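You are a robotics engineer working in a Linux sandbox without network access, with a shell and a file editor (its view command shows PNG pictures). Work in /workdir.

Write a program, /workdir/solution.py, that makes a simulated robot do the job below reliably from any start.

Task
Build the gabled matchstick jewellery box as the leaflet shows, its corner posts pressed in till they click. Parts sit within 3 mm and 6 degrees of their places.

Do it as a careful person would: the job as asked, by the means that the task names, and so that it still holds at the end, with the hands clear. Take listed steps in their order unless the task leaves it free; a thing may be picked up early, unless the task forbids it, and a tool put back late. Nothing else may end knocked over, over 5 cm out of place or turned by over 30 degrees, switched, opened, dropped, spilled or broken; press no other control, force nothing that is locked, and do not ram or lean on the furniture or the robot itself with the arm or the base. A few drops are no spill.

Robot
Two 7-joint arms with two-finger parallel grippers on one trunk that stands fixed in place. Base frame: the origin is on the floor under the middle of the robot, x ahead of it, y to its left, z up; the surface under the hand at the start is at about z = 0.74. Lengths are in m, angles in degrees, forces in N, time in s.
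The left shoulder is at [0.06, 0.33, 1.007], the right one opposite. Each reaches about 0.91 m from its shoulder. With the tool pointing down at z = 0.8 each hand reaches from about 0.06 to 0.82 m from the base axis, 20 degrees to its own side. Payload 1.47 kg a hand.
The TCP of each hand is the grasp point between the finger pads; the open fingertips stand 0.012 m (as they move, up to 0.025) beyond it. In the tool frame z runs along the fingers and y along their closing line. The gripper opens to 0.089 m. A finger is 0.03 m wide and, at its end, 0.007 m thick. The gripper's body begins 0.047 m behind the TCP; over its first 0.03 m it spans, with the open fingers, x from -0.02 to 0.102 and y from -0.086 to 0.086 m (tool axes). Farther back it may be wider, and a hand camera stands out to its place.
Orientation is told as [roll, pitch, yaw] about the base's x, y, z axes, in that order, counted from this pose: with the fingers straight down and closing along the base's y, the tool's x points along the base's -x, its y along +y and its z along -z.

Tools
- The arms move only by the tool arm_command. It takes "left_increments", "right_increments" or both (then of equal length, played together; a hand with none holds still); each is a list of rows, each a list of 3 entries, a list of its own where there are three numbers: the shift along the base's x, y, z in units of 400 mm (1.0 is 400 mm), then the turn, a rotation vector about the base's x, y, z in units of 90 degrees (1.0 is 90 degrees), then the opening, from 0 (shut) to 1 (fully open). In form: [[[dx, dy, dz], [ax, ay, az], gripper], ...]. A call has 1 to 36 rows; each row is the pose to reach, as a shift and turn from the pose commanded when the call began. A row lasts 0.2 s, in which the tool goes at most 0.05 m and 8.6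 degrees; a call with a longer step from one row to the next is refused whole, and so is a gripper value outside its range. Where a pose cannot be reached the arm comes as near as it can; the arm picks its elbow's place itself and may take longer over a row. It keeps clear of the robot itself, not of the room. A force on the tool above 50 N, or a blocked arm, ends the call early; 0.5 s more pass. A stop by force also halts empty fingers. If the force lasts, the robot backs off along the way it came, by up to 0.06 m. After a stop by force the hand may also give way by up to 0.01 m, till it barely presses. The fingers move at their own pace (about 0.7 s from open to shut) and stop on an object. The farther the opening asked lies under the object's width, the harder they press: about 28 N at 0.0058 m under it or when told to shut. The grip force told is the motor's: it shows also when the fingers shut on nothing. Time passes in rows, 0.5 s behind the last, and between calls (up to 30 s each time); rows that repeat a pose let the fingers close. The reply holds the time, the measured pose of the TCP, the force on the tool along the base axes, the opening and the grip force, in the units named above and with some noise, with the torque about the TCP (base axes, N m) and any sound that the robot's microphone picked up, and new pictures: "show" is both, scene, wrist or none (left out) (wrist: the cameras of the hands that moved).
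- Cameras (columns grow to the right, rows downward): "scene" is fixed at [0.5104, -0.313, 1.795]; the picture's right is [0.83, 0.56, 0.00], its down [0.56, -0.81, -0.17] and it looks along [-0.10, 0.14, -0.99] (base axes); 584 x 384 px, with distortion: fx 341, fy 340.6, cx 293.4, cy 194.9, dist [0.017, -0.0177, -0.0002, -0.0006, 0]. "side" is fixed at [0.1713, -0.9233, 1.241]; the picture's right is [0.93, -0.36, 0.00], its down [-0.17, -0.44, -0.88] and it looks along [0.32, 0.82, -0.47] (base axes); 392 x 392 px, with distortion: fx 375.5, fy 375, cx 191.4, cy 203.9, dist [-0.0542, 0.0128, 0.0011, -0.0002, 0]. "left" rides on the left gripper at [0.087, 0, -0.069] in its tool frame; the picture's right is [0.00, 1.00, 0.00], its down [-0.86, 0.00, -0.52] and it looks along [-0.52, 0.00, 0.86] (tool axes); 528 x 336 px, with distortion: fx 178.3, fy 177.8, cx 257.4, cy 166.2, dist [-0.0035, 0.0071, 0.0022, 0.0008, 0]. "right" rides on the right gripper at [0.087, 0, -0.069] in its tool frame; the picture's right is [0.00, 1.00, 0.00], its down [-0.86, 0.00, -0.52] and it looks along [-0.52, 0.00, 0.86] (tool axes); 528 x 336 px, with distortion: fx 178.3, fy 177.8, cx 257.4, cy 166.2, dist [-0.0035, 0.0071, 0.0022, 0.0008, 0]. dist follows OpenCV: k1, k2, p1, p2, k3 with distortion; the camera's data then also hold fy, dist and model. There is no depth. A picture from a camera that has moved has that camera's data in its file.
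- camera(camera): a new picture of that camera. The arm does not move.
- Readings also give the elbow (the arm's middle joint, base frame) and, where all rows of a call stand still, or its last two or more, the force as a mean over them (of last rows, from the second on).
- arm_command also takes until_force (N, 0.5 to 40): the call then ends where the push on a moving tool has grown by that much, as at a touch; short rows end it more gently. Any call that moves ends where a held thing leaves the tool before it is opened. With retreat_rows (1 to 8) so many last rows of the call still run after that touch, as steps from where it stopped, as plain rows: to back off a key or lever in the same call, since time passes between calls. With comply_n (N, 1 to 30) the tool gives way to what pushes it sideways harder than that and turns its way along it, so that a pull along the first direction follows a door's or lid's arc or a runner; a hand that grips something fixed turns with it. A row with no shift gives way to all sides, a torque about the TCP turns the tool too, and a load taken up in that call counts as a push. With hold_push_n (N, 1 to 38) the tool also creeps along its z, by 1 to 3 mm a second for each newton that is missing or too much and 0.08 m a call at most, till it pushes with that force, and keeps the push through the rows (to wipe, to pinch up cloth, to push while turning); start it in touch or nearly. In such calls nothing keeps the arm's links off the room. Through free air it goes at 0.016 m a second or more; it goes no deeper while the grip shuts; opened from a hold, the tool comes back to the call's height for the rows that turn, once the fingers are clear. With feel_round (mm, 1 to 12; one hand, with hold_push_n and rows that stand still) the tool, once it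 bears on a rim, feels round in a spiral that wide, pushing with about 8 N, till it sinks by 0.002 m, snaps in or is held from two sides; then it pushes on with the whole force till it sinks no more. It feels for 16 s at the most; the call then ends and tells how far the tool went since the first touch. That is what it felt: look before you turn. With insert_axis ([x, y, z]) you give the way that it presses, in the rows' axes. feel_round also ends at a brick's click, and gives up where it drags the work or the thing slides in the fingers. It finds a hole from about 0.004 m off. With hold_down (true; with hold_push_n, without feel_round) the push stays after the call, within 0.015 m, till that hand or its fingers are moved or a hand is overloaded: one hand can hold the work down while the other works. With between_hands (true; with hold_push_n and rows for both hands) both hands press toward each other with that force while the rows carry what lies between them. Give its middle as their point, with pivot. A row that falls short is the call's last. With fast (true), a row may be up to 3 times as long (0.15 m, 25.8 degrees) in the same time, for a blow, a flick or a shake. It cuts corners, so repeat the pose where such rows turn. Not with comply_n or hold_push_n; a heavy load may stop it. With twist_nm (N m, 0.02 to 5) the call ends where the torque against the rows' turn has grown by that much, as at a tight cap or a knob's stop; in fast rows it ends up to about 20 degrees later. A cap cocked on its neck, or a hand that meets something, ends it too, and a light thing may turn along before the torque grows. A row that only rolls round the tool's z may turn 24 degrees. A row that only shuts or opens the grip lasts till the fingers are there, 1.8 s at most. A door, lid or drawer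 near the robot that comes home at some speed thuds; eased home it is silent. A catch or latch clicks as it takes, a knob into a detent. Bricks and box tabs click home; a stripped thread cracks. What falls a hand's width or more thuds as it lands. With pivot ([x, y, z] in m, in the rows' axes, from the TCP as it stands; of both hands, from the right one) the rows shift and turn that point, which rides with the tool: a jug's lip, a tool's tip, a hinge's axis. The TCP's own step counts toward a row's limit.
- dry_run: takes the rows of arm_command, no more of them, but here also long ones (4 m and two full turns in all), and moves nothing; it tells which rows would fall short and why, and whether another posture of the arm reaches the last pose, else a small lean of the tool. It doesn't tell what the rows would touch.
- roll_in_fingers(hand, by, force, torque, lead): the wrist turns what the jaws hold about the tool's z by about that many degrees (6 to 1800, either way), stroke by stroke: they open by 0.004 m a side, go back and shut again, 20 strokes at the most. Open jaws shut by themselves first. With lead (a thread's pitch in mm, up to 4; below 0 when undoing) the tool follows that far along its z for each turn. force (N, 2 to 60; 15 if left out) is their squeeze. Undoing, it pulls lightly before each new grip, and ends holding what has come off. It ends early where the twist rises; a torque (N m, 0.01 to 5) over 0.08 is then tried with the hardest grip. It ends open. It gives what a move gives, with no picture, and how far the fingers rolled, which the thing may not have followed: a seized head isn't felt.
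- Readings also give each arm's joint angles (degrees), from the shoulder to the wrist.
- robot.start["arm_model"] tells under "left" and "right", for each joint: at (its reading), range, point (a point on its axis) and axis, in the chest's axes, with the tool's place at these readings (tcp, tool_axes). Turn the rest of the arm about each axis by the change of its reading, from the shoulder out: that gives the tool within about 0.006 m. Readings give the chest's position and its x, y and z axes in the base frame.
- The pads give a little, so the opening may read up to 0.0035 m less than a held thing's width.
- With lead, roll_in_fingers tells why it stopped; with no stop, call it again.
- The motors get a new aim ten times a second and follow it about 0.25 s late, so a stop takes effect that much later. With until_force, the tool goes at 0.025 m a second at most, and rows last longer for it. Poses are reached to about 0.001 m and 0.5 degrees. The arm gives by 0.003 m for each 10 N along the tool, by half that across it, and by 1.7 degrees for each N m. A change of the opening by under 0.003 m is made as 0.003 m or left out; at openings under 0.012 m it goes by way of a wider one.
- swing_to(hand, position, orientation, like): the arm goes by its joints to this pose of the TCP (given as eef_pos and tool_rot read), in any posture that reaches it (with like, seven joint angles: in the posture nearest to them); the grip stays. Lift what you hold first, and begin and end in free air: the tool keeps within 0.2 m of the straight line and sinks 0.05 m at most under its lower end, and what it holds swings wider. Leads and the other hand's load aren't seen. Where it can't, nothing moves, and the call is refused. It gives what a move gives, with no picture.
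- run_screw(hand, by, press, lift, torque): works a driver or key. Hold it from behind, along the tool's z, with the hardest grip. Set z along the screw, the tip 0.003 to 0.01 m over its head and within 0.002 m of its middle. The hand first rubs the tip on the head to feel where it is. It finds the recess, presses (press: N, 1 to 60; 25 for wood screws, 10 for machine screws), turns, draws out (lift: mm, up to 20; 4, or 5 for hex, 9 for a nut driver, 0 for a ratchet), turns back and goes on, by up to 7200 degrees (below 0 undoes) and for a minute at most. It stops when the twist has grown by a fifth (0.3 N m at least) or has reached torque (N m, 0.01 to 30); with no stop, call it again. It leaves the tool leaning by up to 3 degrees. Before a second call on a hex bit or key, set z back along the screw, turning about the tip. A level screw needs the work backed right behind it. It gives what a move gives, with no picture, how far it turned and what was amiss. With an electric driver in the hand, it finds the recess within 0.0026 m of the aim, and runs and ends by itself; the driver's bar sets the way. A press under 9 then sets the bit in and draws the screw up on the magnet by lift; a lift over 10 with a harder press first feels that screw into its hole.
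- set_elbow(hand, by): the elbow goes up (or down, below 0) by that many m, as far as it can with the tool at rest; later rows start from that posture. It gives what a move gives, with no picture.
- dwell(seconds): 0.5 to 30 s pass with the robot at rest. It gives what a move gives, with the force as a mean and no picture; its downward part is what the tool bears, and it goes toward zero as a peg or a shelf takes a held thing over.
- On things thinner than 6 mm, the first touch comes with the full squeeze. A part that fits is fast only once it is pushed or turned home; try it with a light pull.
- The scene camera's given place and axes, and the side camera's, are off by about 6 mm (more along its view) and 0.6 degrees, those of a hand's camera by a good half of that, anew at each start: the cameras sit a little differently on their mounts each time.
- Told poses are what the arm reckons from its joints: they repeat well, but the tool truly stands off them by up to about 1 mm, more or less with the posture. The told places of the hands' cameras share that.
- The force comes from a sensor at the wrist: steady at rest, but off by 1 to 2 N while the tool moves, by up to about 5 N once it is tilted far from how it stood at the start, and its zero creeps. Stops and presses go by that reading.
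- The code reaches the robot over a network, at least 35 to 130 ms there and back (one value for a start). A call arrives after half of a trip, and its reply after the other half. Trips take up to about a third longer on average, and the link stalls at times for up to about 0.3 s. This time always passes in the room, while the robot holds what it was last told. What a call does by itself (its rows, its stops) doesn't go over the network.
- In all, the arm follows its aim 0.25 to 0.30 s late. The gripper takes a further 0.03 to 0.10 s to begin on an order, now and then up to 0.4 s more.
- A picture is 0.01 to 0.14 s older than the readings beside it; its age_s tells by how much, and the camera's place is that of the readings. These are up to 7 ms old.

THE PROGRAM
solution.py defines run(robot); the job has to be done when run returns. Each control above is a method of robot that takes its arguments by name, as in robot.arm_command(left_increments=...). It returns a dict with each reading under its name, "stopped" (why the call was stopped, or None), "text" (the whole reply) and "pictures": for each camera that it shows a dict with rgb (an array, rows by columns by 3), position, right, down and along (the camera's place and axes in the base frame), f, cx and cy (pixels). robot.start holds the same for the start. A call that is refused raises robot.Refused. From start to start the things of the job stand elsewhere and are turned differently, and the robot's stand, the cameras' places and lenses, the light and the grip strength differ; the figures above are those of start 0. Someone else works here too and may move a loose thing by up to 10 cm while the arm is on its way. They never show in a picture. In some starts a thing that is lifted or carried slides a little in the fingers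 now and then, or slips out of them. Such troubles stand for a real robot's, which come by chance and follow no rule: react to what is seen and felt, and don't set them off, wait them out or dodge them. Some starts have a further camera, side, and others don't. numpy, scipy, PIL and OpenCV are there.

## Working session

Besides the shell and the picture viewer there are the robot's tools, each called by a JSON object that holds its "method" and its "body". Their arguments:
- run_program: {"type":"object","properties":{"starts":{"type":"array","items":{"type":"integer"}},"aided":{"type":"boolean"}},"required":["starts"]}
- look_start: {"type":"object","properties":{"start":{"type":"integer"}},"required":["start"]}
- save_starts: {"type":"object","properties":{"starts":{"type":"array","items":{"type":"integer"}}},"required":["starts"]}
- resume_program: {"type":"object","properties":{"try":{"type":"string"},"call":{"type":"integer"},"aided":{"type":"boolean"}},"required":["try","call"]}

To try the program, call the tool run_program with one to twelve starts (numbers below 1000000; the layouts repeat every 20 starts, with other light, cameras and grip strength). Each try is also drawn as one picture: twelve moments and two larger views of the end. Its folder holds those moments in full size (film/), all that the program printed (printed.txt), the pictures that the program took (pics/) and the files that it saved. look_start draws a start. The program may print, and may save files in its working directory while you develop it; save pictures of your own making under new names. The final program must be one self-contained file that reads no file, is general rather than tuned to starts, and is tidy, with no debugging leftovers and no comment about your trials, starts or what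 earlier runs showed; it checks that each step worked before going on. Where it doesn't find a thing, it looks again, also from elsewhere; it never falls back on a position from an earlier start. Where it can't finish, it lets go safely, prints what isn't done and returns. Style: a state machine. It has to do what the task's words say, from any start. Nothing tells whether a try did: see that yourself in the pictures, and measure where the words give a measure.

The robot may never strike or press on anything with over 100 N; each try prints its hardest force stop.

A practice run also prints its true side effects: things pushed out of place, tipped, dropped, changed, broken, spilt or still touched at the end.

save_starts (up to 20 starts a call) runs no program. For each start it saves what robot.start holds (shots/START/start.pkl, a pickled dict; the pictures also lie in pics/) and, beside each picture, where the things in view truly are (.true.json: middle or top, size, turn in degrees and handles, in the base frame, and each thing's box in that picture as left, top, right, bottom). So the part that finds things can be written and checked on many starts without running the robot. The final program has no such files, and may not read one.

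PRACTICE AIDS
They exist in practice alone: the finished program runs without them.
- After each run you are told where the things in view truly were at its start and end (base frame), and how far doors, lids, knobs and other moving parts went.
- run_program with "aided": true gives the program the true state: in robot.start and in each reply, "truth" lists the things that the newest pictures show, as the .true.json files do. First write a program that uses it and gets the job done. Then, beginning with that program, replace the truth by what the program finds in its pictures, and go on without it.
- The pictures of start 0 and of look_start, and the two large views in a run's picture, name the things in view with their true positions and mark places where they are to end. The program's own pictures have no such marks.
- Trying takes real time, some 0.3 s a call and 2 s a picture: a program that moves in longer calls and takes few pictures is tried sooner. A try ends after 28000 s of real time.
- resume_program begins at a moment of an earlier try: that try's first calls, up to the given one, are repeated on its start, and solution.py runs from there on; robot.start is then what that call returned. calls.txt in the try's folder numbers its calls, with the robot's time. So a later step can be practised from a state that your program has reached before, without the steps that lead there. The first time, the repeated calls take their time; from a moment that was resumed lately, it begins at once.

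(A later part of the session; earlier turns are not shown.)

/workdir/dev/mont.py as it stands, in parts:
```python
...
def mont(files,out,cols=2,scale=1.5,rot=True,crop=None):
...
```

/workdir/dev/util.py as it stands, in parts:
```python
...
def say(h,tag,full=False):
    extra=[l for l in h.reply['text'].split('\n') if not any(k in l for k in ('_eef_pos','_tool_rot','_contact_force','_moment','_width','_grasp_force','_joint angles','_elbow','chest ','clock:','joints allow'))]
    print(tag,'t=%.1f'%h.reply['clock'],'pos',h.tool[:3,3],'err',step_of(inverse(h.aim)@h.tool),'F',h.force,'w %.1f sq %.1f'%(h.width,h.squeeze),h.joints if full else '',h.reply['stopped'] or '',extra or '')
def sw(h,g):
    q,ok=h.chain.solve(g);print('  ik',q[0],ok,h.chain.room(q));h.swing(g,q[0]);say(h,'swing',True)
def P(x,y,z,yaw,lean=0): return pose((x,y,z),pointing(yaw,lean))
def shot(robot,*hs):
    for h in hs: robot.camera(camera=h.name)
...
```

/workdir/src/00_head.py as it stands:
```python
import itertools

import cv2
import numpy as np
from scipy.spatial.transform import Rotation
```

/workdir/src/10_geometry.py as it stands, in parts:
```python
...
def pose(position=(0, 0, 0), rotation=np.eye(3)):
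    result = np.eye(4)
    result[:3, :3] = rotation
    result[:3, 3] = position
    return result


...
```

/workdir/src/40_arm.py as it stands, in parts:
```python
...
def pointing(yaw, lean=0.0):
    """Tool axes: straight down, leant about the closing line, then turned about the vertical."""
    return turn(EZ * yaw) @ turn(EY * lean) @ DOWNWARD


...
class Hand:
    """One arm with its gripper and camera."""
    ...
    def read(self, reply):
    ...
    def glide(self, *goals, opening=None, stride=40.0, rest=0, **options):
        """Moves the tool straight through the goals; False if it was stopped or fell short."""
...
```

```bash
cd /workdir && cat src/30_vision.py src/40_arm.py
```

```text
# --------------------------------------------------------------------------
# Pictures: drawing the models, matching their edges, fitting poses.
# --------------------------------------------------------------------------

CONTRAST = np.array([[1.0, -1.0, 0.0], [0.3, 0.3, -0.6], [0.15, 0.15, 0.15]], np.float32)
PROFILE = np.arange(-11, 12) * 0.5
WINDOW = slice(4, 18)


class View:
    """A picture with its camera. Pixel places are those of an ideal pinhole, from the axis."""

    def __init__(self, picture, mount=np.eye(4)):
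        axes = np.column_stack([picture[k] for k in ("right", "down", "along")])
        self.told = pose(np.array(picture["position"]) * 1000, Rotation.from_matrix(axes).as_matrix())
        self.pose = self.told @ mount
        self.rgb = np.asarray(picture["rgb"], np.float32)
        self.f = float(picture["f"])
        self.scale = np.array([self.f, picture.get("fy", self.f)])
        self.centre = np.array([picture["cx"], picture["cy"]], float)
        self.dist = np.array(picture.get("dist", np.zeros(5)), float)
        self.hand = None

    @property
    def eye(self):
        return self.pose[:3, 3]

    def project(self, points):
        local = (points - self.eye) @ self.pose[:3, :3]
        depth = local[..., 2]
        return self.f * local[..., :2] / np.maximum(depth, 1.0)[..., None], depth

    def rays(self, places):
        return np.concatenate([places / self.f, np.ones_like(places[..., :1])], -1) @ self.pose[:3, :3].T

    def pixels(self, places):
        x, y = places[..., 0] / self.f, places[..., 1] / self.f
        k1, k2, p1, p2, k3 = self.dist
        r2 = np.minimum(x * x + y * y, 4.0)
        radial = 1 + r2 * (k1 + r2 * (k2 + r2 * k3))
        bent = np.stack([x * radial + 2 * p1 * x * y + p2 * (r2 + 2 * x * x),
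                         y * radial + p1 * (r2 + 2 * y * y) + 2 * p2 * x * y], -1)
        return bent * self.scale + self.centre

    def inside(self, places, margin=0.0):
        pixels = self.pixels(places)
        return np.all((pixels > margin) & (pixels < np.array(self.rgb.shape[1::-1]) - 1 - margin), -1)

    def colours(self, places):
        """Colours at a two-dimensional array of places."""
        return cv2.remap(self.rgb, self.pixels(places).astype(np.float32), None, cv2.INTER_CUBIC,
                         borderMode=cv2.BORDER_REPLICATE)


def draw(view, places, bodies):
    """What the models put at these places: colour, depth, index of the body and paint."""
    flat = places.reshape(-1, 2)
    rays = view.rays(flat)
    depth = np.full(len(flat), np.inf)
    owner = np.full(len(flat), -1)
    paint = np.full(len(flat), NOTHING)
    upward = np.zeros(len(flat))
    order = np.argsort(flat[:, 0])
    columns = flat[order, 0]
    for index, body in enumerate(bodies):
        rotation = body.pose[:3, :3]
        eye = (view.eye - body.pose[:3, 3]) @ rotation
        shape = body.shape
        spots, depths = view.project(carry(body.pose, shape.corners))
        lows, highs = np.minimum.reduceat(spots, shape.starts), np.maximum.reduceat(spots, shape.starts)
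        cut = np.minimum.reduceat(depths, shape.starts) < 1
        lows[cut], highs[cut] = -np.inf, np.inf
        begins, ends = np.searchsorted(columns, lows[:, 0]), np.searchsorted(columns, highs[:, 0])
        for k in np.flatnonzero((ends > begins) & (np.maximum.reduceat(depths, shape.starts) > 1)):
            chosen = order[begins[k]:ends[k]]
            rows = flat[chosen, 1]
            chosen = chosen[(rows >= lows[k, 1]) & (rows <= highs[k, 1])]
            if not len(chosen):
                continue
            solid = shape.solids[k]
            normals = solid.normals @ rotation.T
            slope = normals @ rays[chosen].T
            meet = (solid.offsets - solid.normals @ eye)[:, None] / np.where(slope == 0, 1e-12, slope)
            entries = np.where(slope < 0, meet, -np.inf)
            entry = entries.max(0)
            hit = (entry < np.where(slope < 0, np.inf, meet).min(0)) & (entry > 0) & (entry < depth[chosen])
            chosen = chosen[hit]
            depth[chosen], owner[chosen], paint[chosen] = entry[hit], index, solid.paint
            upward[chosen] = normals[entries[:, hit].argmax(0), 2]
    light = np.clip(upward, 0, 1)[:, None]
    colour = (light * LIT[paint] + (1 - light) * SHADED[paint]).astype(np.float32)
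    size = places.shape[:-1]
    return colour.reshape(size + (3,)), depth.reshape(size), owner.reshape(size), paint.reshape(size)


def edge_samples(view, body, spacing):
    """Points along the edges of a body that face the camera, about evenly spread in the picture."""
    shape = body.shape
    eye = carry(inverse(body.pose), view.eye)
    facing = shape.edge_normals @ eye > shape.edge_offsets
    usable = np.where(shape.edge_smooth, facing[:, 0] != facing[:, 1], facing.any(1))
    ends = carry(body.pose, shape.edge_ends)
    middles = carry(body.pose, shape.edge_ends.mean(1))
    lengths = np.linalg.norm(ends[:, 1] - ends[:, 0], axis=1)
    pitch = spacing * np.maximum(np.linalg.norm(middles - view.eye, axis=1), 60) / view.f
    counts = np.maximum(np.round(lengths / pitch), 1).astype(int) * usable
    edge = np.repeat(np.arange(len(counts)), counts)
    share = (np.arange(len(edge)) - np.repeat(np.cumsum(counts) - counts, counts) + 0.5) / counts[edge]
    along = ends[edge, 1] - ends[edge, 0]
    points = ends[edge, 0] + share[:, None] * along
    places, depth = view.project(points)
    tangent = view.project(points + unit(along) * 0.1)[0] - places
    keep = (depth > 15) & view.inside(places, 6) & (np.linalg.norm(tangent, axis=1) * depth / view.f > 0.025)
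    return edge[keep], share[keep], points[keep], places[keep], depth[keep], unit(tangent[keep])


def match_edges(view, body, bodies, reach, spacing):
    """Finds the body's edges in the picture, up to `reach` pixels from where they are expected."""
    edge, share, points, places, depth, tangent = edge_samples(view, body, spacing)
    keep = draw(view, places, bodies)[1] > depth - 0.7
    edge, share, points, places, tangent = [a[keep] for a in (edge, share, points, places, tangent)]
    if not len(edge):
        return None
    normal = tangent[:, ::-1] * (1, -1)
    colour, _, owner, paint = draw(view, places[:, None] + (PROFILE[:, None] + 0.25) * normal[:, None], bodies)
    line = body.shape.edge_line[edge]
    colour[line, 10:12] += GRID_LINE
    expected = cv2.GaussianBlur(colour, (9, 1), 2.0, borderType=cv2.BORDER_REPLICATE) @ CONTRAST.T
    expected = np.diff(expected, axis=1)[:, WINDOW] * np.hanning(16)[1:-1, None] ** 0.5
    strength = np.linalg.norm(expected, axis=(1, 2))
    own_step = np.linalg.norm((colour[:, 11] - colour[:, 10]) @ CONTRAST.T, axis=1)
    keep = np.where(line, (paint == GREEN).all(1), own_step > 14) & ~np.isin(paint[:, WINDOW], (HAND, NOTHING)).any(1)
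    keep &= (owner[:, 10:12] == bodies.index(body)).any(1)
    edge, share, points, places, tangent, normal, expected, strength, line = [
        a[keep] for a in (edge, share, points, places, tangent, normal, expected, strength, line)]
    if not len(edge):
        return None
    half = int(reach * 2)
    across = (np.arange(-7 - half, 8 + half)[:, None] * 0.5 + 0.25) * normal[:, None]
    seen = np.mean([view.colours(places[:, None] + across + t * tangent[:, None]) for t in (-1.3, 0, 1.3)], 0)
    slopes = np.lib.stride_tricks.sliding_window_view(np.diff(seen @ CONTRAST.T, axis=1), 14, axis=1)
    response = np.einsum("nsck,nkc->ns", slopes, expected) / strength[:, None]
    energy = np.sqrt(np.einsum("nsck,k->ns", slopes ** 2, np.hanning(16)[1:-1]))
    likeness = response / np.hypot(energy, np.where(line, 0.5, 0.15 * strength + 1.0)[:, None])
    peak = (response[:, 1:-1] >= response[:, :-2]) & (response[:, 1:-1] > response[:, 2:])
    nearness = 1 - 0.15 * (np.arange(1 - half, half) / half) ** 2
    merit = np.where(peak, likeness[:, 1:-1] * nearness, -1)
    rows, best = np.arange(len(edge)), merit.argmax(1) + 1
    before, top, after = [response[rows, best + k] for k in (-1, 0, 1)]
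    shift = (best - half + 0.5 * (before - after) / np.minimum(before - 2 * top + after, -1e-6)) * 0.5
    weight = np.clip((merit.max(1) - 0.5) / 0.35, 0, 1)
    shift[weight == 0] = 0
    return dict(view=view, body=body, edge=edge, share=share, points=carry(inverse(body.pose), points),
                normal=normal, target=np.sum(places * normal, 1) + shift, weight=weight)


def misfit(match):
    """Distances in pixels between the model's edges and those found, and their slopes by a world shift."""
    view = match["view"]
    points = carry(match["body"].pose, match["points"])
    places, depth = view.project(points)
    along = np.sum(places * match["normal"], 1)
    slope = np.c_[view.f * match["normal"], -along] / depth[:, None] @ view.pose[:3, :3].T
    return along - match["target"], slope, points


class Unknown:
    """A rigid move of some bodies or views, in the axes of a frame, with its expected spread."""

    def __init__(self, movers, spread, frame=None):
        self.movers = movers
        self.frames = [m.pose.copy() if frame is None else frame.copy() for m in movers]
        self.homes = [m.pose.copy() for m in movers]
        self.spread = np.array(spread, float)
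        self.step = np.zeros(6)
        self.error = self.spread.copy()

    def slopes(self, match, slope, points):
        result = np.zeros((len(points), 6))
        for mover, frame in zip(self.movers, self.frames):
            if mover is match["body"] or mover is match["view"]:
                moment = np.cross(points - carry(frame, self.step[:3]), slope) * np.pi / 180
                result += np.c_[slope @ frame[:3, :3], moment @ frame[:3, :3]] * (1 if mover is match["body"] else -1)
        return result

    def advance(self, change):
        before = twist(self.step)
        self.step = np.r_[self.step[:3] + change[:3], turn_of(turn(change[3:]) @ before[:3, :3])]
        for mover, frame in zip(self.movers, self.frames):
            mover.pose = frame @ twist(self.step) @ inverse(before) @ inverse(frame) @ mover.pose


def adjust(matches, unknowns, scale):
    """Moves the unknowns till the matched edges fit; `scale` is the misfit in pixels that counts as stray."""
    for tolerance in scale * np.array([2.0, 1.4, 1.0, 1.0]):
        spread = np.concatenate([u.spread for u in unknowns])
        normal = np.diag(spread ** -2.0)
        pull = np.concatenate([u.step for u in unknowns]) / spread ** 2
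        for match in matches:
            residual, slope, points = misfit(match)
            jacobian = np.hstack([u.slopes(match, slope, points) for u in unknowns])
            crowd = np.bincount(match["edge"])[match["edge"]]
            weight = match["weight"] / (1 + (residual / tolerance) ** 2) ** 2 / (0.4 ** 2 + crowd * 0.12 ** 2)
            normal += jacobian.T @ (jacobian * weight[:, None])
            pull += jacobian.T @ (residual * weight)
        covariance = np.linalg.inv(normal)
        for unknown, change, error in zip(unknowns, np.split(-covariance @ pull, len(unknowns)),
                                          np.split(np.sqrt(np.diag(covariance)), len(unknowns))):
            unknown.advance(change)
            unknown.error = error


def fit(views, targets, bodies, unknowns, reaches=(5, 3, 2)):
    """Fits the unknowns to the edges of the targets; returns the matches of the last round."""
    matches = []
    for reach in reaches:
        matches = [match_edges(view, body, bodies + view.hands, reach, body.shape.spacing)
                   for view in views for body in targets]
        matches = [m for m in matches if m is not None]
        adjust(matches, unknowns, 0.3 * reach)
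    return matches


def support(matches, body):
    """The share and the number of the body's edge samples that lie on edges in the pictures."""
    good = [(m["weight"] > 0.3) & (np.abs(misfit(m)[0]) < 0.9) for m in matches if m["body"] is body]
    good = np.concatenate(good) if good else np.zeros(0, bool)
    return good.sum() / max(len(good), 1), int(good.sum())


# --------------------------------------------------------------------------
# The arms.
# --------------------------------------------------------------------------

DOWNWARD = np.diag([-1.0, 1.0, -1.0])
FULL_OPENING = 89.0


def pointing(yaw, lean=0.0):
    """Tool axes: straight down, leant about the closing line, then turned about the vertical."""
    return turn(EZ * yaw) @ turn(EY * lean) @ DOWNWARD


class Chain:
    """Kinematics of one arm, for many postures at once."""

    def __init__(self, start, name):
        model = start["arm_model"][name]
        chest = pose(np.array(start["chest position"]) * 1000, np.array(start["chest axes"]).T)
        self.at = np.array(model["at"])
        self.limits = np.array(model["range"])
        self.points = carry(chest, np.array(model["point"]) * 1000)
        self.axes = unit(np.array(model["axis"]) @ chest[:3, :3].T)
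        self.tool = chest @ pose(np.array(model["tcp"]) * 1000,
                                 Rotation.from_matrix(np.array(model["tool_axes"]).T).as_matrix())
        self.shoulder = self.points[0]

    def forward(self, joints):
        """Tool poses, and points and axes of the joints."""
        joints = np.atleast_2d(joints)
        turns = Rotation.from_rotvec(((joints - self.at)[..., None] * self.axes).reshape(-1, 3), degrees=True)
        links = np.tile(np.eye(4), (len(joints), 7, 1, 1))
        links[..., :3, :3] = turns.as_matrix().reshape(-1, 7, 3, 3)
        links[..., :3, 3] = self.points - np.einsum("njab,jb->nja", links[..., :3, :3], self.points)
        for j in range(1, 7):
            links[:, j] = links[:, j - 1] @ links[:, j]
        points = np.einsum("njab,jb->nja", links[..., :3, :3], self.points) + links[..., :3, 3]
        return links[:, 6] @ self.tool, points, np.einsum("njab,jb->nja", links[..., :3, :3], self.axes)

    def solve(self, tools, seeds=None, rounds=30):
        """Joints near the seeds (else with the elbow up) for these tool poses, and whether they reach them."""
        tools = np.reshape(tools, (-1, 4, 4))
        if seeds is None:
            toward = tools[:, :3, 3] - 250 * tools[:, :3, 2] - self.shoulder
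            joints = np.tile([0.0, 25.0, 0.0, 100.0, 0.0, 55.0, 0.0], (len(tools), 1))
            joints[:, 0] = np.degrees(np.arctan2(toward[:, 1], toward[:, 0])) * self.axes[0, 2]
            now, _, axes = self.forward(joints)
            side = np.cross(now[:, :3, 1], tools[:, :3, 1])
            joints[:, 6] = np.degrees(np.arctan2(np.sum(side * axes[:, 6], 1),
                                                 np.sum(now[:, :3, 1] * tools[:, :3, 1], 1)))
            freedom = np.array([1, 1, 0.05, 1, 1, 1, 1])
        else:
            joints = np.array(np.broadcast_to(seeds, (len(tools), 7)), float)
            freedom = np.ones(7)
        for _ in range(rounds):
            now, points, axes = self.forward(joints)
            missing = Rotation.from_matrix(tools[:, :3, :3] @ now[:, :3, :3].transpose(0, 2, 1)).as_rotvec()
            error = np.c_[tools[:, :3, 3] - now[:, :3, 3], 300 * missing]
            size = np.linalg.norm(error, axis=1)
            if size.max() < 0.05:
                break
            slopes = np.concatenate([np.cross(axes, now[:, None, :3, 3] - points), 300 * axes], 2) * freedom[:, None]
            damped = slopes.transpose(0, 2, 1) @ slopes + 60 * np.eye(6)
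            change = (slopes @ np.linalg.solve(damped, error[..., None]))[..., 0] * freedom
            joints += np.degrees(change * np.minimum(1, 0.35 / (np.abs(change).max(1, keepdims=True) + 1e-9)))
        if seeds is None:
            joints[:, 6] = (joints[:, 6] + 180) % 360 - 180
        return joints, size < 0.5

    def room(self, joints):
        """Degrees left before the nearest joint limit or the stretched elbow."""
        joints = np.atleast_2d(joints)
        to_limits = np.minimum(joints - self.limits[:, 0], self.limits[:, 1] - joints).min(1)
        return np.minimum(to_limits, joints[:, 3] - 23)


class Hand:
    """One arm with its gripper and camera."""

    def __init__(self, robot, name):
        self.robot, self.name = robot, name
        self.chain = Chain(robot.start, name)
        self.mount = np.eye(4)
        self.read(robot.start)
        self.aim = self.tool.copy()
        self.opening = self.width

    def read(self, reply):
        def reading(key):
            return np.array(reply[f"{self.name}_{key}"], float)

        axes = Rotation.from_euler("xyz", reading("tool_rot"), degrees=True).as_matrix() @ DOWNWARD
        self.tool = pose(reading("eef_pos") * 1000, axes)
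        self.joints = reading("joint angles")
        self.force = reading("contact_force")
        self.width = float(reading("width")) * 1000
        self.squeeze = float(reading("grasp_force"))
        self.reply = reply

    def glide(self, *goals, opening=None, stride=40.0, rest=0, **options):
        """Moves the tool straight through the goals; False if it was stopped or fell short."""
        if opening is not None:
            self.opening = float(np.clip(opening, 0, FULL_OPENING))
        path, here = [], self.aim
        for goal in goals or [self.aim]:
            shift, spin = goal[:3, 3] - here[:3, 3], turn_of(goal[:3, :3] @ here[:3, :3].T)
            count = max(int(np.ceil(max(np.linalg.norm(shift) / stride, np.linalg.norm(spin) / 8.0))), 1)
            path += [pose(here[:3, 3] + shift * s, turn(spin * s) @ here[:3, :3])
                     for s in np.arange(1, count + 1) / count]
            here = goal
        path += path[-1:] * rest
        while path:
            spins = np.array([turn_of(p[:3, :3] @ self.aim[:3, :3].T) for p in path[:36]])
            wide = np.flatnonzero(np.linalg.norm(spins, axis=1) > 160)
            count = wide[0] if len(wide) else len(spins)
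            rows = [[((p[:3, 3] - self.aim[:3, 3]) / 400).tolist(), (spin / 90).tolist(), self.opening / FULL_OPENING]
                    for p, spin in zip(path[:count], spins)]
            self.read(self.robot.arm_command(**{self.name + "_increments": rows}, **options))
            self.aim, path = path[count - 1], path[count:]
            if self.reply["stopped"] or "out of reach" in self.reply["text"]:
                self.aim = self.tool.copy()
                return False
        return True

    def swing(self, goal, joints):
        """Goes to the goal by the joints."""
        angles = Rotation.from_matrix(goal[:3, :3] @ DOWNWARD).as_euler("xyz", degrees=True)
        self.read(self.robot.swing_to(hand=self.name, position=(goal[:3, 3] / 1000).tolist(),
                                      orientation=angles.tolist(), like=joints.tolist()))
        self.aim = self.tool.copy() if self.reply["stopped"] else goal
```

```bash
cd /workdir && cat dev/core.py dev/calib5.py dev/util.py dev/exp4.py dev/mont.py dev/v5.py; ls runs/007*/pics; cat runs/007*/printed.txt | tail -40
```

```text
import glob,json,sys,pickle,time
for _f in ['00_head','10_geometry','15_shape','30_vision']:
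    exec(compile(open(f'/workdir/src/{_f}.py').read(),_f,'exec'))
np.set_printoptions(precision=2,suppress=True,linewidth=170)
def loadpic(path):
    c=json.load(open(path.replace('.png','.json')))
    c['rgb']=cv2.imread(path)[:,:,::-1].copy()
    return c
def overlay(view,matches,scale=3,crop=None,found=True):
    im=cv2.resize(view.rgb.astype(np.uint8)[:,:,::-1],None,fx=scale,fy=scale,interpolation=cv2.INTER_CUBIC)
    for m in matches:
        if m['view'] is not view: continue
        r,_,P=misfit(m);pl=view.project(P)[0]
        a=(view.pixels(pl)+0.5)*scale-0.5;b=(view.pixels(pl-r[:,None]*m['normal'])+0.5)*scale-0.5
        for p,q,w,rr in zip(a,b,m['weight'],r):
            col=(255,0,255) if w<0.3 else (255,255,0) if abs(rr)<0.9 else (0,255,255)
            cv2.circle(im,tuple(np.round(p*16).astype(int)),16,col,-1,cv2.LINE_AA,4)
            if w>=0.3 and found: cv2.line(im,tuple(np.round(p*16).astype(int)),tuple(np.round(q*16).astype(int)),col,1,cv2.LINE_AA,4)
    if crop: im=im[int(crop[1]*scale):int(crop[3]*scale),int(crop[0]*scale):int(crop[2]*scale)]
    return im
def render(view,bodies,step=1):
    H,W=view.rgb.shape[:2]
    u,v=np.meshgrid(np.arange(0,W,step),np.arange(0,H,step))
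    K=np.array([[view.scale[0],0,view.centre[0]],[0,view.scale[1],view.centre[1]],[0,0,1]])
    pl=cv2.undistortPoints(np.c_[u.ravel(),v.ravel()].astype(float)[:,None],K,view.dist).reshape(u.shape+(2,))*view.f
    return draw(view,pl,bodies)[0].astype(np.uint8)[:,:,::-1]
def tile(ims,cols,out='/workdir/v/a.png'):
    H=max(i.shape[0] for i in ims);W=max(i.shape[1] for i in ims)
    ims=[cv2.copyMakeBorder(np.ascontiguousarray(i),0,H-i.shape[0],0,W-i.shape[1],0) for i in ims]
    while len(ims)%cols: ims.append(np.zeros_like(ims[0]))
    cv2.imwrite(out,np.vstack([np.hstack(ims[r:r+cols]) for r in range(0,len(ims),cols)]))
def unproj(view,uv):
    K=np.array([[view.scale[0],0,view.centre[0]],[0,view.scale[1],view.centre[1]],[0,0,1]])
    return cv2.undistortPoints(np.array(uv,float).reshape(-1,1,2),K,view.dist).reshape(-1,2)*view.f
def onplane(view,uv,axis,val):
    d=view.rays(unproj(view,uv));return view.eye+d*((val-view.eye[axis])/d[:,axis])[:,None]
def tri(obs):
    A=np.zeros((3,3));b=np.zeros(3)
    for v,uv in obs:
        d=unit(v.rays(unproj(v,uv))[0]);M=np.eye(3)-np.outer(d,d);A+=M;b+=M@v.eye
    return np.linalg.solve(A,b)
def ortho(view,frame,xr,yr,res):
    xs=np.arange(xr[0],xr[1],res);ys=np.arange(yr[1],yr[0],-res)
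    X,Y=np.meshgrid(xs,ys);P=carry(frame,np.stack([X,Y,0*X],-1))
    im=np.clip(view.colours(view.project(P)[0]),0,255).astype(np.uint8)[:,:,::-1].copy()
    st=5 if res<0.12 else 10 if res<0.3 else 20
    for x in np.arange(np.ceil(xr[0]/st)*st,xr[1],st):
        c=int(round((x-xr[0])/res));cv2.line(im,(c,0),(c,8),(255,255,0));cv2.putText(im,'%d'%x,(c-8,20),0,0.35,(255,255,0),1)
        for y in np.arange(np.ceil(yr[0]/st)*st,yr[1],st): cv2.circle(im,(c,int(round((yr[1]-y)/res))),1,(255,255,0),-1)
    for y in np.arange(np.ceil(yr[0]/st)*st,yr[1],st):
        r=int(round((yr[1]-y)/res));cv2.line(im,(0,r),(8,r),(255,255,0));cv2.putText(im,'%d'%y,(10,r+4),0,0.35,(255,255,0),1)
    return im
exec(open('/workdir/dev/core.py').read())
def board_shape():
    lines=[[(x,-400,0),(x,400,0)] for x in range(-150,151,20)]+[[(-150,y,0),(150,y,0)] for y in range(-400,401,20)]
    return Shape([box(160,410,(-1,0),GREEN),box(160,410,(-11,-1),WOOD)],lines,8.0)
table=Body('table',Shape([box((300,1100),(-800,600),(700,740),TABLE)]),np.eye(4))
HANDS=Shape([box((-16,16),(44,54),(-40,13),HAND),box((-16,16),(-54,-44),(-40,13),HAND),box((-20,20),(-90,90),(-80,-25),HAND)])
MOUNT=pose((87,0,-69),np.column_stack([(0,1,0),unit(np.array([-0.8562,0,-0.5166])),unit(np.array([-0.5166,0,0.8562]))]))
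def calibrate(files,c=(497.5,-125),verbose=True,extra=[]):
    board=Body('board',board_shape(),placed(c[0],c[1],751))
    views=[View(loadpic(f)) for f in files]
    for v in views: v.hands=[Body('hand',HANDS,v.told@inverse(MOUNT))]
    um=Unknown(views,[3,3,3,0.4,0.4,0.4]);ub=Unknown([board],[2,2,0.3,0.02,0.02,0.1])
    per=[Unknown([v],[0.3,0.3,0.3,0.03,0.03,0.03]) for v in views]
    ms=fit(views,[board],[table,board]+extra,[um,ub],(12,8,5))
    ms=fit(views,[board],[table,board]+extra,[um,ub]+per,(3,2,2))
    if verbose:
        print('mount',um.step,um.error,'board',step_of(board.pose),support(ms,board))
        for v,u,f in zip(views,per,files):
            m=[m for m in ms if m['view'] is v][0];r=misfit(m)[0];g=m['weight']>0.3
            print(f[-13:],u.step,len(r),g.sum(),'med %.2f'%np.median(np.abs(r[g])))
    return views,ms,board
if __name__=='__main__':
    d='runs/005_start0/pics/'
    out={}
    for h in ('right','left'):
        files=sorted(glob.glob(d+f'*_{h}.png'))[1:]
        t=time.time();views,ms,board=calibrate(files);print(time.time()-t)
        for f,v in zip(files,views): out[int(f.split('/')[-1][:3])]=inverse(board.pose)@v.pose
        if h=='right': tile([overlay(views[i],ms,1.6) for i in (0,5,7,11)],2)
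    pickle.dump(out,open('dev/poses5.pkl','wb'))


np.set_printoptions(precision=2,suppress=True,linewidth=170)
import time
def say(h,tag,full=False):
    extra=[l for l in h.reply['text'].split('\n') if not any(k in l for k in ('_eef_pos','_tool_rot','_contact_force','_moment','_width','_grasp_force','_joint angles','_elbow','chest ','clock:','joints allow'))]
    print(tag,'t=%.1f'%h.reply['clock'],'pos',h.tool[:3,3],'err',step_of(inverse(h.aim)@h.tool),'F',h.force,'w %.1f sq %.1f'%(h.width,h.squeeze),h.joints if full else '',h.reply['stopped'] or '',extra or '')
def sw(h,g):
    q,ok=h.chain.solve(g);print('  ik',q[0],ok,h.chain.room(q));h.swing(g,q[0]);say(h,'swing',True)
def P(x,y,z,yaw,lean=0): return pose((x,y,z),pointing(yaw,lean))
def shot(robot,*hs):
    for h in hs: robot.camera(camera=h.name)
def up(h,dz): return pose((0,0,dz))@h.aim
def lens_at(p,yaw,lean):
    Rm=pointing(yaw,lean);return pose(np.array(p)-Rm@np.array([87,0,-69]),Rm)
def run(robot):
    L=Hand(robot,'left');R=Hand(robot,'right')
    sw(L,P(400,300,1000,180));sw(R,P(400,-300,1000,180))
    sw(R,P(550,-150,900,200))
    for ax in range(3):
        base=R.aim.copy();out=[]
        for k in list(range(1,13))+list(range(11,5,-1)):
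            R.glide(pose(np.eye(3)[ax]*0.25*k)@base)
            out.append(np.r_[0.25*k,R.tool[:3,3]-base[:3,3],turn_of(R.tool[:3,:3]@base[:3,:3].T),R.joints])
        print('axis',ax);print(np.array(out))
    sw(R,P(400,-300,1000,180))
    lens=np.array([450,-20,1060.])
    sw(R,lens_at(lens,270,100))
    def show(H,O,sgn,reach,dist,yaws):
        # reach: how far the interesting end lies beyond the TCP
        for yaw,lean in yaws:
            Rm=pointing(yaw,lean);p=lens+[0,sgn*dist,0]-Rm[:,2]*reach
            q,ok=H.chain.solve(pose(p,Rm),H.joints)
            H.glide(pose(p+[0,sgn*30,20],Rm));H.glide(pose(p,Rm));say(H,'show %d %d'%(yaw,lean),True);shot(robot,O)
    def fetch(H,x,y,z,yaw,w,top):
        sw(H,P(x,y,top,yaw));H.glide(opening=w);H.glide(P(x,y,z,yaw),stride=20);H.glide(opening=0);say(H,'shut');g=H.aim.copy();shot(robot,H);H.glide(P(x,y,top,yaw),stride=20);say(H,'lifted');return g
    def back(H,g,w,top):
        H.glide(pose((0,0,top-g[2,3]))@g);H.glide(pose((0,0,1))@g,stride=10,until_force=8);say(H,'back');H.glide(opening=w);H.glide(pose((0,0,top-g[2,3]))@g)
    g=fetch(L,533,200,835,90,30,950)
    L.glide(P(450,200,1120,90));show(L,R,1,84,90,[(180,0),(90,0)]);L.glide(P(450,200,1120,90));back(L,g,30,950)
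    g=fetch(L,432,150,805,90,30,950)
    L.glide(P(450,200,1120,90));show(L,R,1,40,110,[(180,0),(90,0),(0,0)]);L.glide(P(450,200,1120,90));back(L,g,30,950)
    g=fetch(L,373,95,838,90,40,950)
    L.glide(P(450,200,1120,90));show(L,R,1,84,45,[(90,0),(135,0),(90,50)]);L.glide(P(450,200,1120,90));back(L,g,40,950)
    sw(R,P(400,-300,1000,180))
    lens=np.array([450,20,1100.])
    sw(L,lens_at(lens,90,100))
    g=fetch(R,416,-445,781,180,35,900)
    R.glide(P(450,-200,1120,270));show(R,L,-1,25,55,[(270,0),(270,70)]);R.glide(P(450,-200,1120,270));back(R,g,35,900)
    g=fetch(R,375,-364,788,248,50,900)
    R.glide(P(450,-200,1120,270));show(R,L,-1,36,75,[(270,0),(270,60)]);R.glide(P(450,-200,1120,270));back(R,g,50,900)
    g=fetch(R,393,-268,786,274,64,900)
    R.glide(P(450,-200,1120,270));show(R,L,-1,35,75,[(270,0),(270,60)]);R.glide(P(450,-200,1120,270));back(R,g,64,900)
    g=fetch(R,562,-493,789,180,25,900)
    R.glide(P(450,-200,1120,270));show(R,L,-1,30,125,[(270,0),(180,0)]);R.glide(P(450,-200,1120,270));back(R,g,25,900)
    g=fetch(R,484,-350,783,180,40,900)
    R.glide(P(450,-200,1120,270));show(R,L,-1,30,120,[(180,0),(270,60)]);R.glide(P(450,-200,1120,270));back(R,g,40,900)
    g=fetch(R,412,-125,795,270,30,900)
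    R.glide(P(450,-200,1120,270));show(R,L,-1,44,150,[(270,0),(270,65)]);R.glide(P(450,-200,1120,270));back(R,g,30,900)
import sys,cv2,numpy as np,glob
def mont(files,out,cols=2,scale=1.5,rot=True,crop=None):
    ims=[]
    for f in files:
        im=cv2.imread(f)
        if crop: im=im[crop[1]:crop[3],crop[0]:crop[2]]
        if rot: im=im[::-1,::-1]
        im=cv2.resize(im,None,fx=scale,fy=scale,interpolation=cv2.INTER_CUBIC)
        cv2.putText(im,f.split('/')[-1],(4,14),0,0.5,(0,255,255),1)
        ims.append(im)
    H=max(i.shape[0] for i in ims);W=max(i.shape[1] for i in ims)
    ims=[cv2.copyMakeBorder(i,0,H-i.shape[0],0,W-i.shape[1],0) for i in ims]
    while len(ims)%cols: ims.append(np.zeros_like(ims[0]))
    cv2.imwrite(out,np.vstack([np.hstack(ims[r:r+cols]) for r in range(0,len(ims),cols)]))
exec(open('/workdir/dev/core.py').read())
PS=pickle.load(open('/workdir/dev/poses5.pkl','rb'))
V={}
for f in glob.glob('/workdir/runs/005_start0/pics/*.png'):
    k=int(f.split('/')[-1][:3])
    if k in PS: V[k]=View(loadpic(f));V[k].pose=PS[k]
def XZ(y): return pose((0,y,0),np.array([[1,0,0],[0,0,-1],[0,1,0.]]))   # picture: x right, z up
def YZ(x): return pose((x,0,0),np.array([[0,0,1],[1,0,0],[0,1,0.]]))    # picture: y right, z up
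def gam(im,g=0.7): return (255*(im/255.)**g).astype(np.uint8)
000_left.json
000_left.png
000_right.json
000_right.png
000_scene.json
000_scene.png
000_side.json
000_side.png
076_left.json
076_left.png
082_right.json
082_right.png
086_right.json
086_right.png
098_left.json
098_left.png
105_right.json
105_right.png
108_right.json
108_right.png
112_right.json
112_right.png
  ik [ 15.38   4.89   0.   114.03  -0.    61.08 -74.64] [ True] [66.97]
swing t=62.7 pos [533.5 199.9 949.9] err [ 0.1 -0.5  0.1 -0.1 -0.   0. ] F [-0.1  0.  -0.1] w 88.9 sq 0.1 [ 14.2   5.1   1.2 113.8  -0.1  61.3 -74.6]  
shut t=67.0 pos [532.8 200.1 835.6] err [-0.1  0.2 -0.6 -0.1 -0.1 -0. ] F [ 0.   0.1 -0.2] w 5.0 sq 26.7   ['left_mean force: [-0.07, 0.04, -0.18]', 'right_mean force: [3.42, -0.23, 0.73]']
lifted t=69.0 pos [532.5 199.9 950.6] err [ 0.1  0.5 -0.6 -0.1 -0.   0. ] F [-0.1  0.  -0.5] w 5.0 sq 26.0   
show 180 0 t=74.7 pos [ 449.9   70.1 1144.2] err [-0.1 -0.1 -0.2 -0.1  0.1  0.1] F [0.2 0.  0.2] w 5.0 sq 26.9 [16.2  0.  17.5 87.7  0.  92.1 33.6]  
show 90 0 t=78.7 pos [ 450.    70.1 1144.7] err [-0.1  0.  -0.7  0.   0.1 -0.3] F [0.2 0.  0.3] w 5.0 sq 26.5 [ 16.8   0.2  16.9  87.5   0.   92.3 -56.1]  
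back t=87.2 pos [532.4 200.2 836.2] err [-0.2  0.6 -0.2 -0.1  0.  -0.2] F [ 0.1  0.1 -0.2] w 5.0 sq 26.8   
  ik [ 25.83  -9.56   0.   130.22  -0.    59.34 -64.19] [ True] [50.78]
swing t=91.6 pos [432.6 150.2 950.1] err [-0.2 -0.6 -0.1  0.  -0.1  0.1] F [ 0.2  0.1 -0.1] w 29.9 sq 0.0 [ 24.4  -9.5   1.3 130.1   0.2  59.4 -64.4]  
shut t=96.8 pos [431.6 150.  805.4] err [ 0.   0.4 -0.4  0.  -0.1  0.1] F [ 0.2  0.  -0.1] w 9.4 sq 27.8   ['left_mean force: [0.11, 0.0, -0.14]', 'right_mean force: [3.4, -0.11, 0.62]']
lifted t=99.2 pos [431.9 150.1 950.1] err [-0.1  0.1 -0.1  0.  -0.1  0.1] F [ 0.2  0.  -0.4] w 9.4 sq 28.1   
show 180 0 t=104.8 pos [ 450.2   89.8 1100.5] err [ 0.2  0.2 -0.5 -0.   0.1  0.1] F [ 0.3 -0.3 -0.5] w 9.4 sq 28.0 [19.1 -3.8 12.1 99.2  0.7 84.4 30.9]  
show 90 0 t=108.8 pos [ 449.3   90.2 1100.4] err [-0.2  0.7 -0.4  0.   0.  -0.3] F [-0.1 -0.2 -0.3] w 9.4 sq 28.2 [ 21.9  -3.8   9.2  99.3   0.7  84.5 -58.6]  
show 0 0 t=112.8 pos [ 449.5   89.9 1100.3] err [ 0.5 -0.1 -0.3  0.1  0.   0.1] F [-0.2 -0.3 -0.3] w 9.4 sq 28.0 [  24.7   -3.8    6.6   99.3    0.5   84.5 -148.9]  
back t=124.0 pos [431.8 150.2 806. ] err [-0.2  0.2  0.   0.   0.   0.2] F [ 0.1  0.1 -0.3] w 9.4 sq 28.1   
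  ik [ 36.91 -13.82   0.   134.37  -0.    59.44 -53.11] [ True] [46.63]
Traceback (most recent call last):
  File "solution.py", line 293, in run
    g=fetch(L,373,95,838,90,40,950)
  File "solution.py", line 286, in fetch
    sw(H,P(x,y,top,yaw));H.glide(opening=w);H.glide(P(x,y,z,yaw),stride=20);H.glide(opening=0);say(H,'shut');g=H.aim.copy();shot(robot,H);H.glide(P(x,y,top,yaw),stride=20);say(H,'lifted');return g
    ~~^^^^^^^^^^^^^^^^^^
  File "solution.py", line 259, in sw
    q,ok=h.chain.solve(g);print('  ik',q[0],ok,h.chain.room(q));h.swing(g,q[0]);say(h,'swing',True)
                                                                ~~~~~~~^^^^^^^^
  File "solution.py", line 248, in swing
    self.read(self.robot.swing_to(hand=self.name, position=(goal[:3, 3] / 1000).tolist(),
              ~~~~~~~~~~~~~~~~~~~^^^^^^^^^^^^^^^^^^^^^^^^^^^^^^^^^^^^^^^^^^^^^^^^^^^^^^^^
Refused: it found no way there; nothing moved
```

```bash
cd /workdir && python - <<'E'
exec(open('dev/mont.py').read())
d='runs/007_start0/pics/'
mont([d+f for f in ['082_right.png','086_right.png','105_right.png','108_right.png','112_right.png','098_left.png']],'v/a.png',2,1.5,rot=False)
E
```

```text
(no output)
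```

View /workdir/v/a.png

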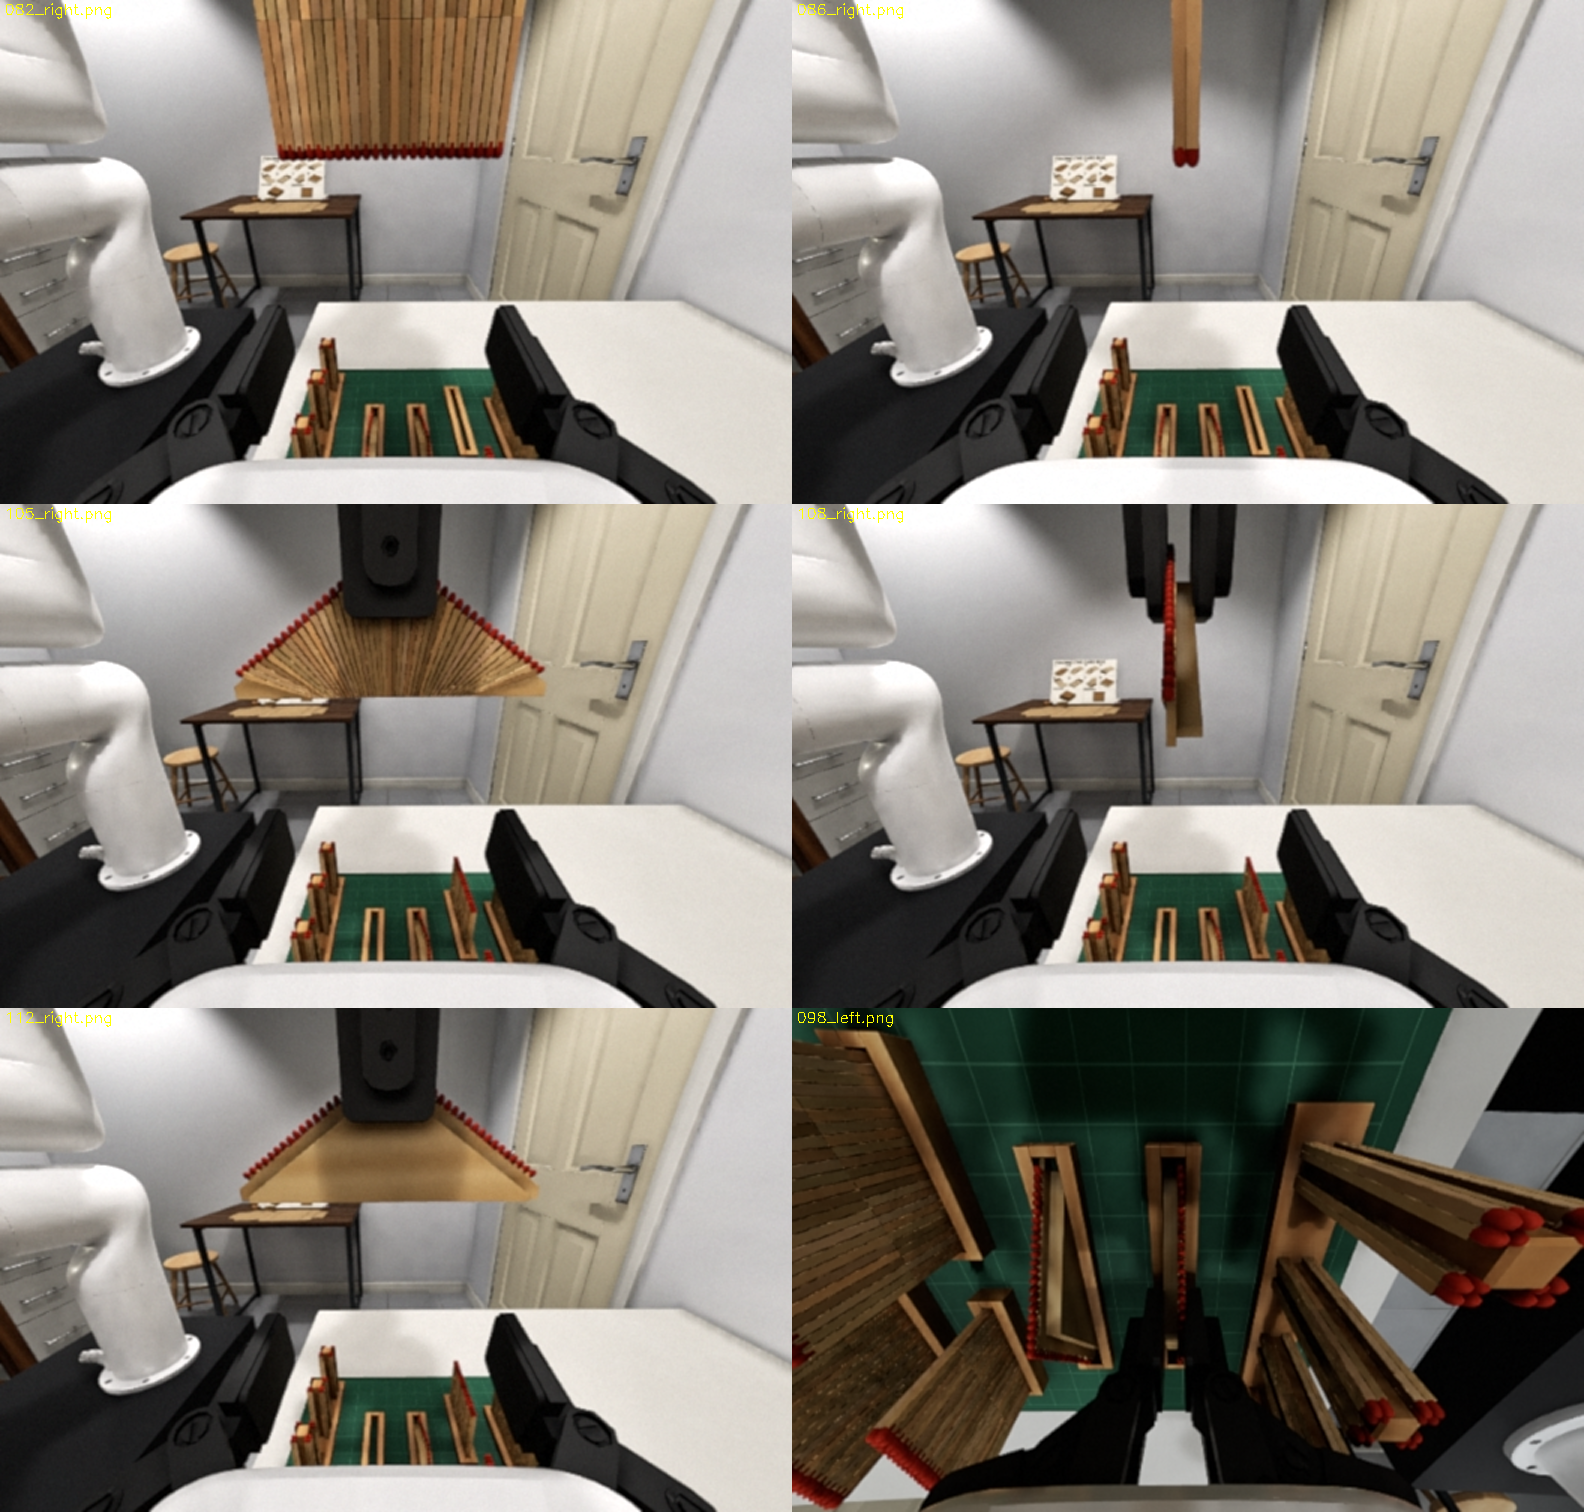

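View /workdir/start0/pics/000_scene.png

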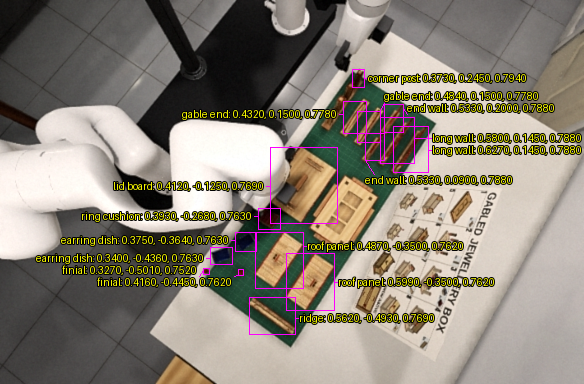

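```bash
cd /workdir && cat > dev/exp5.py <<'E'
def lens_at(p,yaw,lean):
    Rm=pointing(yaw,lean);return pose(np.array(p)-Rm@np.array([87,0,-69]),Rm)
def run(robot):
    L=Hand(robot,'left');R=Hand(robot,'right')
    sw(L,P(400,300,1000,180));sw(R,P(400,-300,1000,180))
    lens=np.array([450,-20,1060.])
    def show(H,O,sgn,reach,dist,yaws):
        for yaw,lean in yaws:
            Rm=pointing(yaw,lean);p=lens+[0,sgn*dist,0]-Rm[:,2]*reach
            H.glide(pose(p+[0,sgn*30,20],Rm));H.glide(pose(p,Rm));say(H,'show %d %d'%(yaw,lean),True);shot(robot,O)
    def fetch(H,x,y,z,yaw,w,top):
        H.glide(P(x,y,top,yaw),opening=w);H.glide(P(x,y,z,yaw),stride=20);H.glide(opening=0);say(H,'shut');g=H.aim.copy();shot(robot,H);H.glide(P(x,y,top,yaw),stride=20);say(H,'lifted');return g
    def back(H,g,w,top):
        H.glide(pose((0,0,top-g[2,3]))@g);H.glide(pose((0,0,1))@g,stride=10,until_force=8);say(H,'back');H.glide(opening=w);H.glide(pose((0,0,top-g[2,3]))@g)
    g=fetch(L,373,95,838,90,40,950)
    L.glide(P(450,200,1120,90))
    sw(R,lens_at(lens,270,100))
    show(L,R,1,84,45,[(90,0),(135,0),(90,50)]);L.glide(P(450,200,1120,90));back(L,g,40,950)
    L.glide(P(400,300,1000,180))
    sw(R,P(400,-300,1000,180))
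    lens=np.array([450,20,1100.])
    sw(L,lens_at(lens,90,100))
    g=fetch(R,416,-445,781,180,35,900)
    R.glide(P(450,-200,1120,270));show(R,L,-1,25,55,[(270,0),(270,70)]);R.glide(P(450,-200,1120,270));back(R,g,35,900)
    g=fetch(R,375,-364,788,248,50,900)
    R.glide(P(450,-200,1120,270));show(R,L,-1,36,75,[(270,0),(180,0),(270,60)]);R.glide(P(450,-200,1120,270));back(R,g,50,900)
    g=fetch(R,393,-268,786,274,64,900)
    R.glide(P(450,-200,1120,270));show(R,L,-1,35,75,[(270,0),(270,60)]);R.glide(P(450,-200,1120,270));back(R,g,64,900)
    g=fetch(R,562,-493,789,180,25,900)
    R.glide(P(450,-200,1120,270));show(R,L,-1,30,125,[(270,0),(180,0)]);R.glide(P(450,-200,1120,270));back(R,g,25,900)
    g=fetch(R,484,-350,783,180,40,900)
    R.glide(P(450,-200,1120,270));show(R,L,-1,30,120,[(180,0),(270,0),(270,60)]);R.glide(P(450,-200,1120,270));back(R,g,40,900)
    g=fetch(R,412,-125,795,270,30,900)
    R.glide(P(450,-200,1120,270));show(R,L,-1,44,150,[(270,0),(180,0),(270,65)]);R.glide(P(450,-200,1120,270));back(R,g,30,900)
E
cat src/00_head.py src/10_geometry.py src/40_arm.py dev/util.py dev/exp5.py > solution.py
```

```text
(no output)
```

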